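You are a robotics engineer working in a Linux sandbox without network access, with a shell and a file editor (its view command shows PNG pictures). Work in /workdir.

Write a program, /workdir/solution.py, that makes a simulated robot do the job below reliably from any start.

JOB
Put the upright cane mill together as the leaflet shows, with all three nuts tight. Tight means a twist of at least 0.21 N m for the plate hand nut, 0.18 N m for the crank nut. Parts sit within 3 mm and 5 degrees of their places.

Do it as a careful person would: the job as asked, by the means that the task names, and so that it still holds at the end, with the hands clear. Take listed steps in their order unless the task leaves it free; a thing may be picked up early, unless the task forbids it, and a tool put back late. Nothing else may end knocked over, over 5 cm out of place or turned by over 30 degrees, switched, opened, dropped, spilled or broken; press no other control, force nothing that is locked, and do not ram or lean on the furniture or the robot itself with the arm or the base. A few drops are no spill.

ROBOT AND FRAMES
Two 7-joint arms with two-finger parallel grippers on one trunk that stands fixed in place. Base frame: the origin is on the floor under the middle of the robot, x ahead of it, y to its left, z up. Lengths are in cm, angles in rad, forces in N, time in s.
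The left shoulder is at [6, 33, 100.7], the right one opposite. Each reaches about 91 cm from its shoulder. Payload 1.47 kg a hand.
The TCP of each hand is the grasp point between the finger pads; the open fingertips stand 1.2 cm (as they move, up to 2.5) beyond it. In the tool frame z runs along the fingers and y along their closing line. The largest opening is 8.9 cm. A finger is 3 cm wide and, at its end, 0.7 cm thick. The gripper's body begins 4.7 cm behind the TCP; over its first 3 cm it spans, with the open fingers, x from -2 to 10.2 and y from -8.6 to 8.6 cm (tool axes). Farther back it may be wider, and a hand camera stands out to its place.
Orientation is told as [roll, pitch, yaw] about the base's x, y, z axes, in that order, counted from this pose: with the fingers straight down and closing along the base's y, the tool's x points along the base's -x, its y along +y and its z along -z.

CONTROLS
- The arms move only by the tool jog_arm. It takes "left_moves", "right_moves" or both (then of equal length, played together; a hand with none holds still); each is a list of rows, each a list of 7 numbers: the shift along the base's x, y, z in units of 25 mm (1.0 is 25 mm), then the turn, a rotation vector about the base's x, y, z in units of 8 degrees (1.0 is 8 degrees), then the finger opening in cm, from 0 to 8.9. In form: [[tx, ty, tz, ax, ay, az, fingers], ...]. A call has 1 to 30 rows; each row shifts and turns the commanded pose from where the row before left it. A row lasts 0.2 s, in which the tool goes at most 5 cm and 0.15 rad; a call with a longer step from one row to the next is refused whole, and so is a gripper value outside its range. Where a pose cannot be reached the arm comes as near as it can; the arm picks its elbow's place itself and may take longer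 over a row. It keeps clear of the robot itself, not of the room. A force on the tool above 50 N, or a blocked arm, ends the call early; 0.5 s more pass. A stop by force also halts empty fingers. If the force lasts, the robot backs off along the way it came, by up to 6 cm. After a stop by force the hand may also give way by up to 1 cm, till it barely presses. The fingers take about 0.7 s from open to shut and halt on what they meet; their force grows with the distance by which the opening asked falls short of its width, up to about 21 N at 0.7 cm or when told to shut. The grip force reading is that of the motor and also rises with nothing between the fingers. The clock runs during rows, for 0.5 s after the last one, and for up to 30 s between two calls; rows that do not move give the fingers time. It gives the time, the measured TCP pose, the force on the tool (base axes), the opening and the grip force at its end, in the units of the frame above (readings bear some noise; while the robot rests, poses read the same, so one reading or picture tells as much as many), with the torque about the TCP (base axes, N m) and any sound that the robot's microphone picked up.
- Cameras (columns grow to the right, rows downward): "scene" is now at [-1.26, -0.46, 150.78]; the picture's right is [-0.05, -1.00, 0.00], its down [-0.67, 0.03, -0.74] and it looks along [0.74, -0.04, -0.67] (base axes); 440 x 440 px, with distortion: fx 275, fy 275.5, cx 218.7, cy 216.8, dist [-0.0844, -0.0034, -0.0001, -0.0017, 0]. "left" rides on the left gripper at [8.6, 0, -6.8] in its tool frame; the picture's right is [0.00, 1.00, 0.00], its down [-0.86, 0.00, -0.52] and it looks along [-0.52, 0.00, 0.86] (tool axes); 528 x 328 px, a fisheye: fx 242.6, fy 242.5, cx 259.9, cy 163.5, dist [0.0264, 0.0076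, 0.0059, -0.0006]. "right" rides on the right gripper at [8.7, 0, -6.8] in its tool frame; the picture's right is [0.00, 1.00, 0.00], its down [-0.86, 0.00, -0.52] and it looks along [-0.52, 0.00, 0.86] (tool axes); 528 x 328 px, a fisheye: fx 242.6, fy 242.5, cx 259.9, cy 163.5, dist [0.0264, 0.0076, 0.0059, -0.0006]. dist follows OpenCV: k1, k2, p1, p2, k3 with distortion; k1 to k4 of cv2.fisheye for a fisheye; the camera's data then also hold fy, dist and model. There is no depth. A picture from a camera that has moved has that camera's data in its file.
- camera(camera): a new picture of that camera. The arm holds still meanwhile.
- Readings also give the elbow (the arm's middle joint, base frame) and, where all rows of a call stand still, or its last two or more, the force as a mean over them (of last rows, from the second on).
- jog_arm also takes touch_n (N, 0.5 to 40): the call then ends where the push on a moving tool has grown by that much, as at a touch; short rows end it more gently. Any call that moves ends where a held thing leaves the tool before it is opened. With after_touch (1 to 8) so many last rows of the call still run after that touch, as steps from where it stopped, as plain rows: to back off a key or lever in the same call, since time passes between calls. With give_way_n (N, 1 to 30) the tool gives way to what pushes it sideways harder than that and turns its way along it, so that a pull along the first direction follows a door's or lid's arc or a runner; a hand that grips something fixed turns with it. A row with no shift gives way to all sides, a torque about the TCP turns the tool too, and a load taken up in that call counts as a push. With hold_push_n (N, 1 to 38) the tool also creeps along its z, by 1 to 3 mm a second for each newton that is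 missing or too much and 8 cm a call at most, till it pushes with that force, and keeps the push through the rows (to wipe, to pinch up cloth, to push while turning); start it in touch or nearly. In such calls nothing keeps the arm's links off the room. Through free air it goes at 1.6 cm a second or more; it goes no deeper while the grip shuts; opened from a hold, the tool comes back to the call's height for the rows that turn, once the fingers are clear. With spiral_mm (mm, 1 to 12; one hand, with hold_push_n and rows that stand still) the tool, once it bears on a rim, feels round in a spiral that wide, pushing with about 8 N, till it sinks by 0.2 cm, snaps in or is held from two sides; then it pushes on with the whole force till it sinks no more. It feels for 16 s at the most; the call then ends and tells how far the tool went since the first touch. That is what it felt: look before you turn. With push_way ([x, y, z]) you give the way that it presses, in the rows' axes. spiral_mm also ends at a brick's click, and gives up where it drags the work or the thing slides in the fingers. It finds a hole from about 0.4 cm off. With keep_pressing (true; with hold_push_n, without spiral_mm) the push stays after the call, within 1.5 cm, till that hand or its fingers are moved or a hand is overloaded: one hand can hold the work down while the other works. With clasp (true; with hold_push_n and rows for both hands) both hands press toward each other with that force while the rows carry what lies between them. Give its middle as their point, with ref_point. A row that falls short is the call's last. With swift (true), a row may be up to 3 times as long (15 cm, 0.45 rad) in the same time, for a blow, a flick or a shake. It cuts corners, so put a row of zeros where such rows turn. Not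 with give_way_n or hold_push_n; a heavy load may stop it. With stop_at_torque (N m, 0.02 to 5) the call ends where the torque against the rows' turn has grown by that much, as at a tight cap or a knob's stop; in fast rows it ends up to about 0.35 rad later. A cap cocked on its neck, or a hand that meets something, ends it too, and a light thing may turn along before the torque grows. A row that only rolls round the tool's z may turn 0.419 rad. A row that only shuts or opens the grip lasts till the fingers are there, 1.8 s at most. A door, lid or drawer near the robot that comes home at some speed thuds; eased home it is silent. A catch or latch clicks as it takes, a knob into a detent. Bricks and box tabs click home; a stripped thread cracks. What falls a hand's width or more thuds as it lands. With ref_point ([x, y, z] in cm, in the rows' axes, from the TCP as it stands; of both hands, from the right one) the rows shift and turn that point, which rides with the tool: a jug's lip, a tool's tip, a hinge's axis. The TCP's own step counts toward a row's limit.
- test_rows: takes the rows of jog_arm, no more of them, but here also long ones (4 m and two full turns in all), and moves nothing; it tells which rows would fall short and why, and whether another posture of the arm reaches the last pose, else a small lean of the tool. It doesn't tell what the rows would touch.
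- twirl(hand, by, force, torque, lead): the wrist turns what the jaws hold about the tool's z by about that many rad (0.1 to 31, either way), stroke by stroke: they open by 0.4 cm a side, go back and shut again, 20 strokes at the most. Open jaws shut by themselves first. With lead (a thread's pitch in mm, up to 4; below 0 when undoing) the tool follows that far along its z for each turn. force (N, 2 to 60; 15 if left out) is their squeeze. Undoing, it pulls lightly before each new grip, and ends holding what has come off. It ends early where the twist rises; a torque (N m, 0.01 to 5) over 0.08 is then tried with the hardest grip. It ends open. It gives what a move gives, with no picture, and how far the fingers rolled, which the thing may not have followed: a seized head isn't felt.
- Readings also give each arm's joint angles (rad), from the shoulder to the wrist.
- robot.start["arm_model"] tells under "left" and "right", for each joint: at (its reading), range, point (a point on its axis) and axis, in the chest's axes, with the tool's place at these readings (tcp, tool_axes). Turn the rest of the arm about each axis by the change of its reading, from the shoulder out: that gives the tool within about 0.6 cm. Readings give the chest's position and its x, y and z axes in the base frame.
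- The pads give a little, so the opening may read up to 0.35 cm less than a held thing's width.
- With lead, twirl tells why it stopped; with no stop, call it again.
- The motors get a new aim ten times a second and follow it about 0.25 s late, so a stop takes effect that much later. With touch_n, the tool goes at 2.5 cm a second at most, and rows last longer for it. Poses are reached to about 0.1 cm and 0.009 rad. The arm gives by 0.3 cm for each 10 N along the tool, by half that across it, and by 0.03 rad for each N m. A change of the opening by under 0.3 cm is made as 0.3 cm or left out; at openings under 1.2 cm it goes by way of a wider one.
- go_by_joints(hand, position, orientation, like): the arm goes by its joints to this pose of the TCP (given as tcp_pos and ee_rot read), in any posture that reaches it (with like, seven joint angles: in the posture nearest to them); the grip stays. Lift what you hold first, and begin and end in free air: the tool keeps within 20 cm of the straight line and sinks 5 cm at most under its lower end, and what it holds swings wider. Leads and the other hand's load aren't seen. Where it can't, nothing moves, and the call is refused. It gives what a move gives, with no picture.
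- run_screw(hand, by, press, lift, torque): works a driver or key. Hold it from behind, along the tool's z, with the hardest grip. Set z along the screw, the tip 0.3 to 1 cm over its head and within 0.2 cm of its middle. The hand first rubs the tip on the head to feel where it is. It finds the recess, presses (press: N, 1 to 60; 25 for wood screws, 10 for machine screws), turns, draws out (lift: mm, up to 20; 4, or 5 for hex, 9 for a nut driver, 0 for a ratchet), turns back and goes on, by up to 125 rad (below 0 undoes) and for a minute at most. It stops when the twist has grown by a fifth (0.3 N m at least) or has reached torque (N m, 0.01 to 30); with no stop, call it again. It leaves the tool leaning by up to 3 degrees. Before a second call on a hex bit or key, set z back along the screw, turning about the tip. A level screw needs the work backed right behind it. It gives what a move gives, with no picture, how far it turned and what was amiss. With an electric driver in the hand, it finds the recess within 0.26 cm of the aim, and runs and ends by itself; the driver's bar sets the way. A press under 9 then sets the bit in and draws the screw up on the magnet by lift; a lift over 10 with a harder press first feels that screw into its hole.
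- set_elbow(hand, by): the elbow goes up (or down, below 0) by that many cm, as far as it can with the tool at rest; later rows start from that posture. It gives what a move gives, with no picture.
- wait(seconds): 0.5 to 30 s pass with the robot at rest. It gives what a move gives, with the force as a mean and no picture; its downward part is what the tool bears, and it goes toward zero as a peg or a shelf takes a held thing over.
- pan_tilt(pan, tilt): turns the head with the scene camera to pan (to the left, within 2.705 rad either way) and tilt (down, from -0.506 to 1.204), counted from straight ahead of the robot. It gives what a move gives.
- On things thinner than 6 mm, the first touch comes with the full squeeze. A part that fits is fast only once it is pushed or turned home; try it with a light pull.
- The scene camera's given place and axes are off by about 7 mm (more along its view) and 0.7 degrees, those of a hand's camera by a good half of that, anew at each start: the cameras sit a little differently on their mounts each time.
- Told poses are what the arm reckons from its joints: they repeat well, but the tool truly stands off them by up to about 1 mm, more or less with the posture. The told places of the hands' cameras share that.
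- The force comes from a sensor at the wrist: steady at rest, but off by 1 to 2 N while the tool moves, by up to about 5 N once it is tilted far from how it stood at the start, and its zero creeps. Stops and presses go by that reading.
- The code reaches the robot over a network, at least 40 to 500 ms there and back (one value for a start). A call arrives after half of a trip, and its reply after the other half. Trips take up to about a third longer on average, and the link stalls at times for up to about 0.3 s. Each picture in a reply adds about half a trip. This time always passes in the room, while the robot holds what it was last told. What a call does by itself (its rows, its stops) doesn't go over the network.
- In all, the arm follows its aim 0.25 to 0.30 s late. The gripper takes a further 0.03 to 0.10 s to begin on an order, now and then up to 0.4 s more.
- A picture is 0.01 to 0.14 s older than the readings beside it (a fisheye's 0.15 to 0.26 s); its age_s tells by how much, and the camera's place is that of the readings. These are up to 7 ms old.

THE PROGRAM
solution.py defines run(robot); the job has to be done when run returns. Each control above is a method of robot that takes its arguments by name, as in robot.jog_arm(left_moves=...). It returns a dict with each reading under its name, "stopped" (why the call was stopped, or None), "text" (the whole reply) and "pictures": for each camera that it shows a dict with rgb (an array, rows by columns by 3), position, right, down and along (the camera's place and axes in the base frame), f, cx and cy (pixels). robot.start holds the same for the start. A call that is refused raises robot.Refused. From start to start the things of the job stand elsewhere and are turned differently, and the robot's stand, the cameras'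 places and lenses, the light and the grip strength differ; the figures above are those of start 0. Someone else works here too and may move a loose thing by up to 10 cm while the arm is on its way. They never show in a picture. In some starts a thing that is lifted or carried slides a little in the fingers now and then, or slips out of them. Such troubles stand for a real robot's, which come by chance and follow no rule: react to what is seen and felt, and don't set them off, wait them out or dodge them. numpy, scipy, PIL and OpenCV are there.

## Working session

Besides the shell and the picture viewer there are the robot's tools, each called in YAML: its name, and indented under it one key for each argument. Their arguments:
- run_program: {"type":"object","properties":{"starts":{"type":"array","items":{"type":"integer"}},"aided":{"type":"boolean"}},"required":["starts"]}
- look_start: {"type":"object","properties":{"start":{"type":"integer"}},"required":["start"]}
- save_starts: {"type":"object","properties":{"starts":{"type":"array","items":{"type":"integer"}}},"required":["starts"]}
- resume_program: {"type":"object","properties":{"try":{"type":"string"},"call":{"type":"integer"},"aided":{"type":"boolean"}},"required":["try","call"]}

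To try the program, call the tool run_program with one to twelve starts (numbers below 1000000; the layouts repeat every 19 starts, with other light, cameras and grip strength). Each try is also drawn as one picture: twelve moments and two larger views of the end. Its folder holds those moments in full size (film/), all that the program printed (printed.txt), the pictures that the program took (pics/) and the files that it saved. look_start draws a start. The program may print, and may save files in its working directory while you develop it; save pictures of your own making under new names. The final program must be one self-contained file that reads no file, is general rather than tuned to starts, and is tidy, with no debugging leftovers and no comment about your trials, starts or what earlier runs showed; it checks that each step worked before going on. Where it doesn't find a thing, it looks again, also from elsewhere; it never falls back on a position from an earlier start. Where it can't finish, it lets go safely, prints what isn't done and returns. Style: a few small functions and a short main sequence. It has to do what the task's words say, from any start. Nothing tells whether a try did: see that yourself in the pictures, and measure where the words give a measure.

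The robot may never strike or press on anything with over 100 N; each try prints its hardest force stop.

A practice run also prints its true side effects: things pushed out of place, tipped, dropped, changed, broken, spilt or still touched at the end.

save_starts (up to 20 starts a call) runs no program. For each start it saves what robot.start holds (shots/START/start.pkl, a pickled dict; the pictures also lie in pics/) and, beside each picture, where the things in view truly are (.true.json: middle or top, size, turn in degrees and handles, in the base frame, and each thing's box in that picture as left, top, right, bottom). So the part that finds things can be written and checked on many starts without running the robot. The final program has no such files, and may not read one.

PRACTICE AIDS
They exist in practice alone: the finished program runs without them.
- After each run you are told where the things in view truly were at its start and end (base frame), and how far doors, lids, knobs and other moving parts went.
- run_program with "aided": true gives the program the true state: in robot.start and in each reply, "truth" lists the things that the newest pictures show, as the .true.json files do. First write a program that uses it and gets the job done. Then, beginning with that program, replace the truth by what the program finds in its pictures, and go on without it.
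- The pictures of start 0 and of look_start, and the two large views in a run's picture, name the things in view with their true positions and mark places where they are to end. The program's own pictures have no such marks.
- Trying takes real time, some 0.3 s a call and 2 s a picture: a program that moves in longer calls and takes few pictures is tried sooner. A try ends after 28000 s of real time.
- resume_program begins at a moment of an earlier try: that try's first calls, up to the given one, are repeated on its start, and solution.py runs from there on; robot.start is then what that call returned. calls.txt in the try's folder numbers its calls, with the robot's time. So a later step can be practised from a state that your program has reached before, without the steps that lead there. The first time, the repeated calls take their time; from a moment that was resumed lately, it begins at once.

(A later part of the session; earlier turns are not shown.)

View /tmp/m.png

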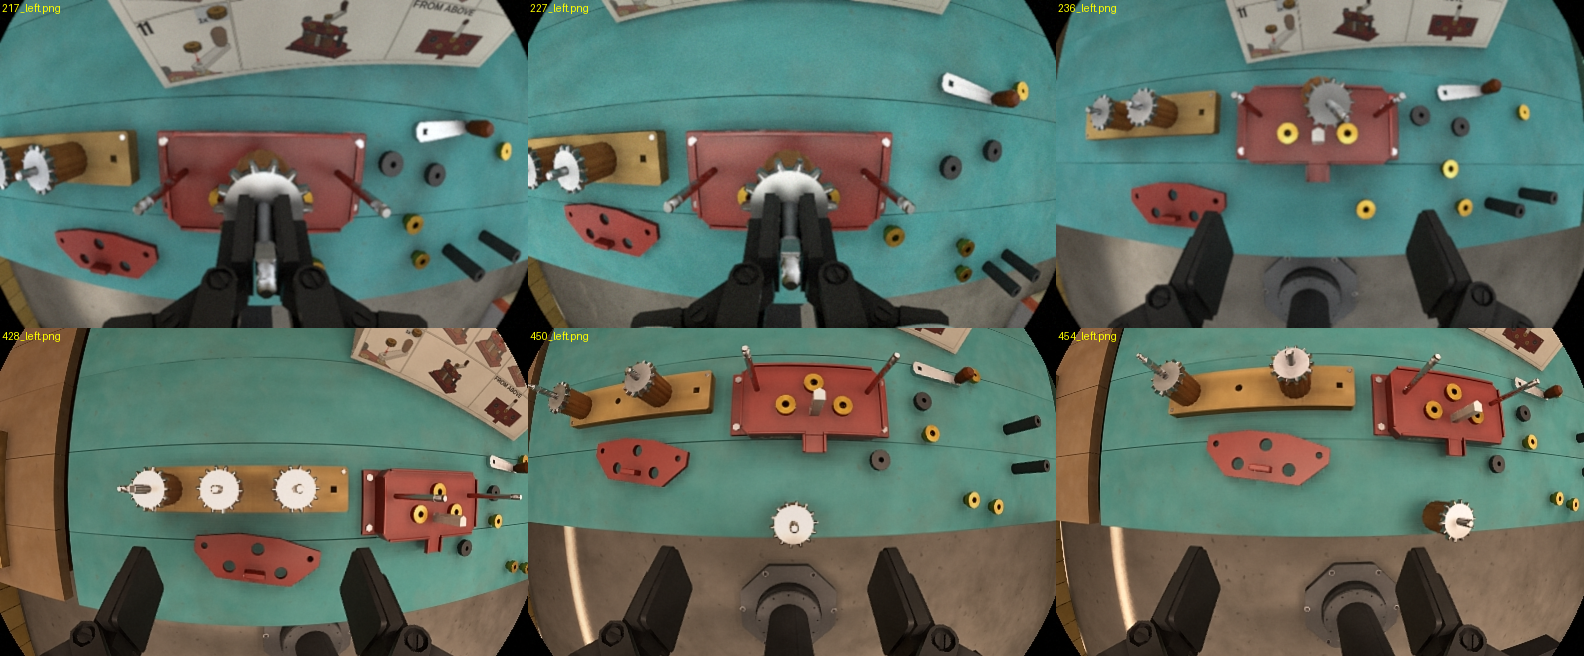

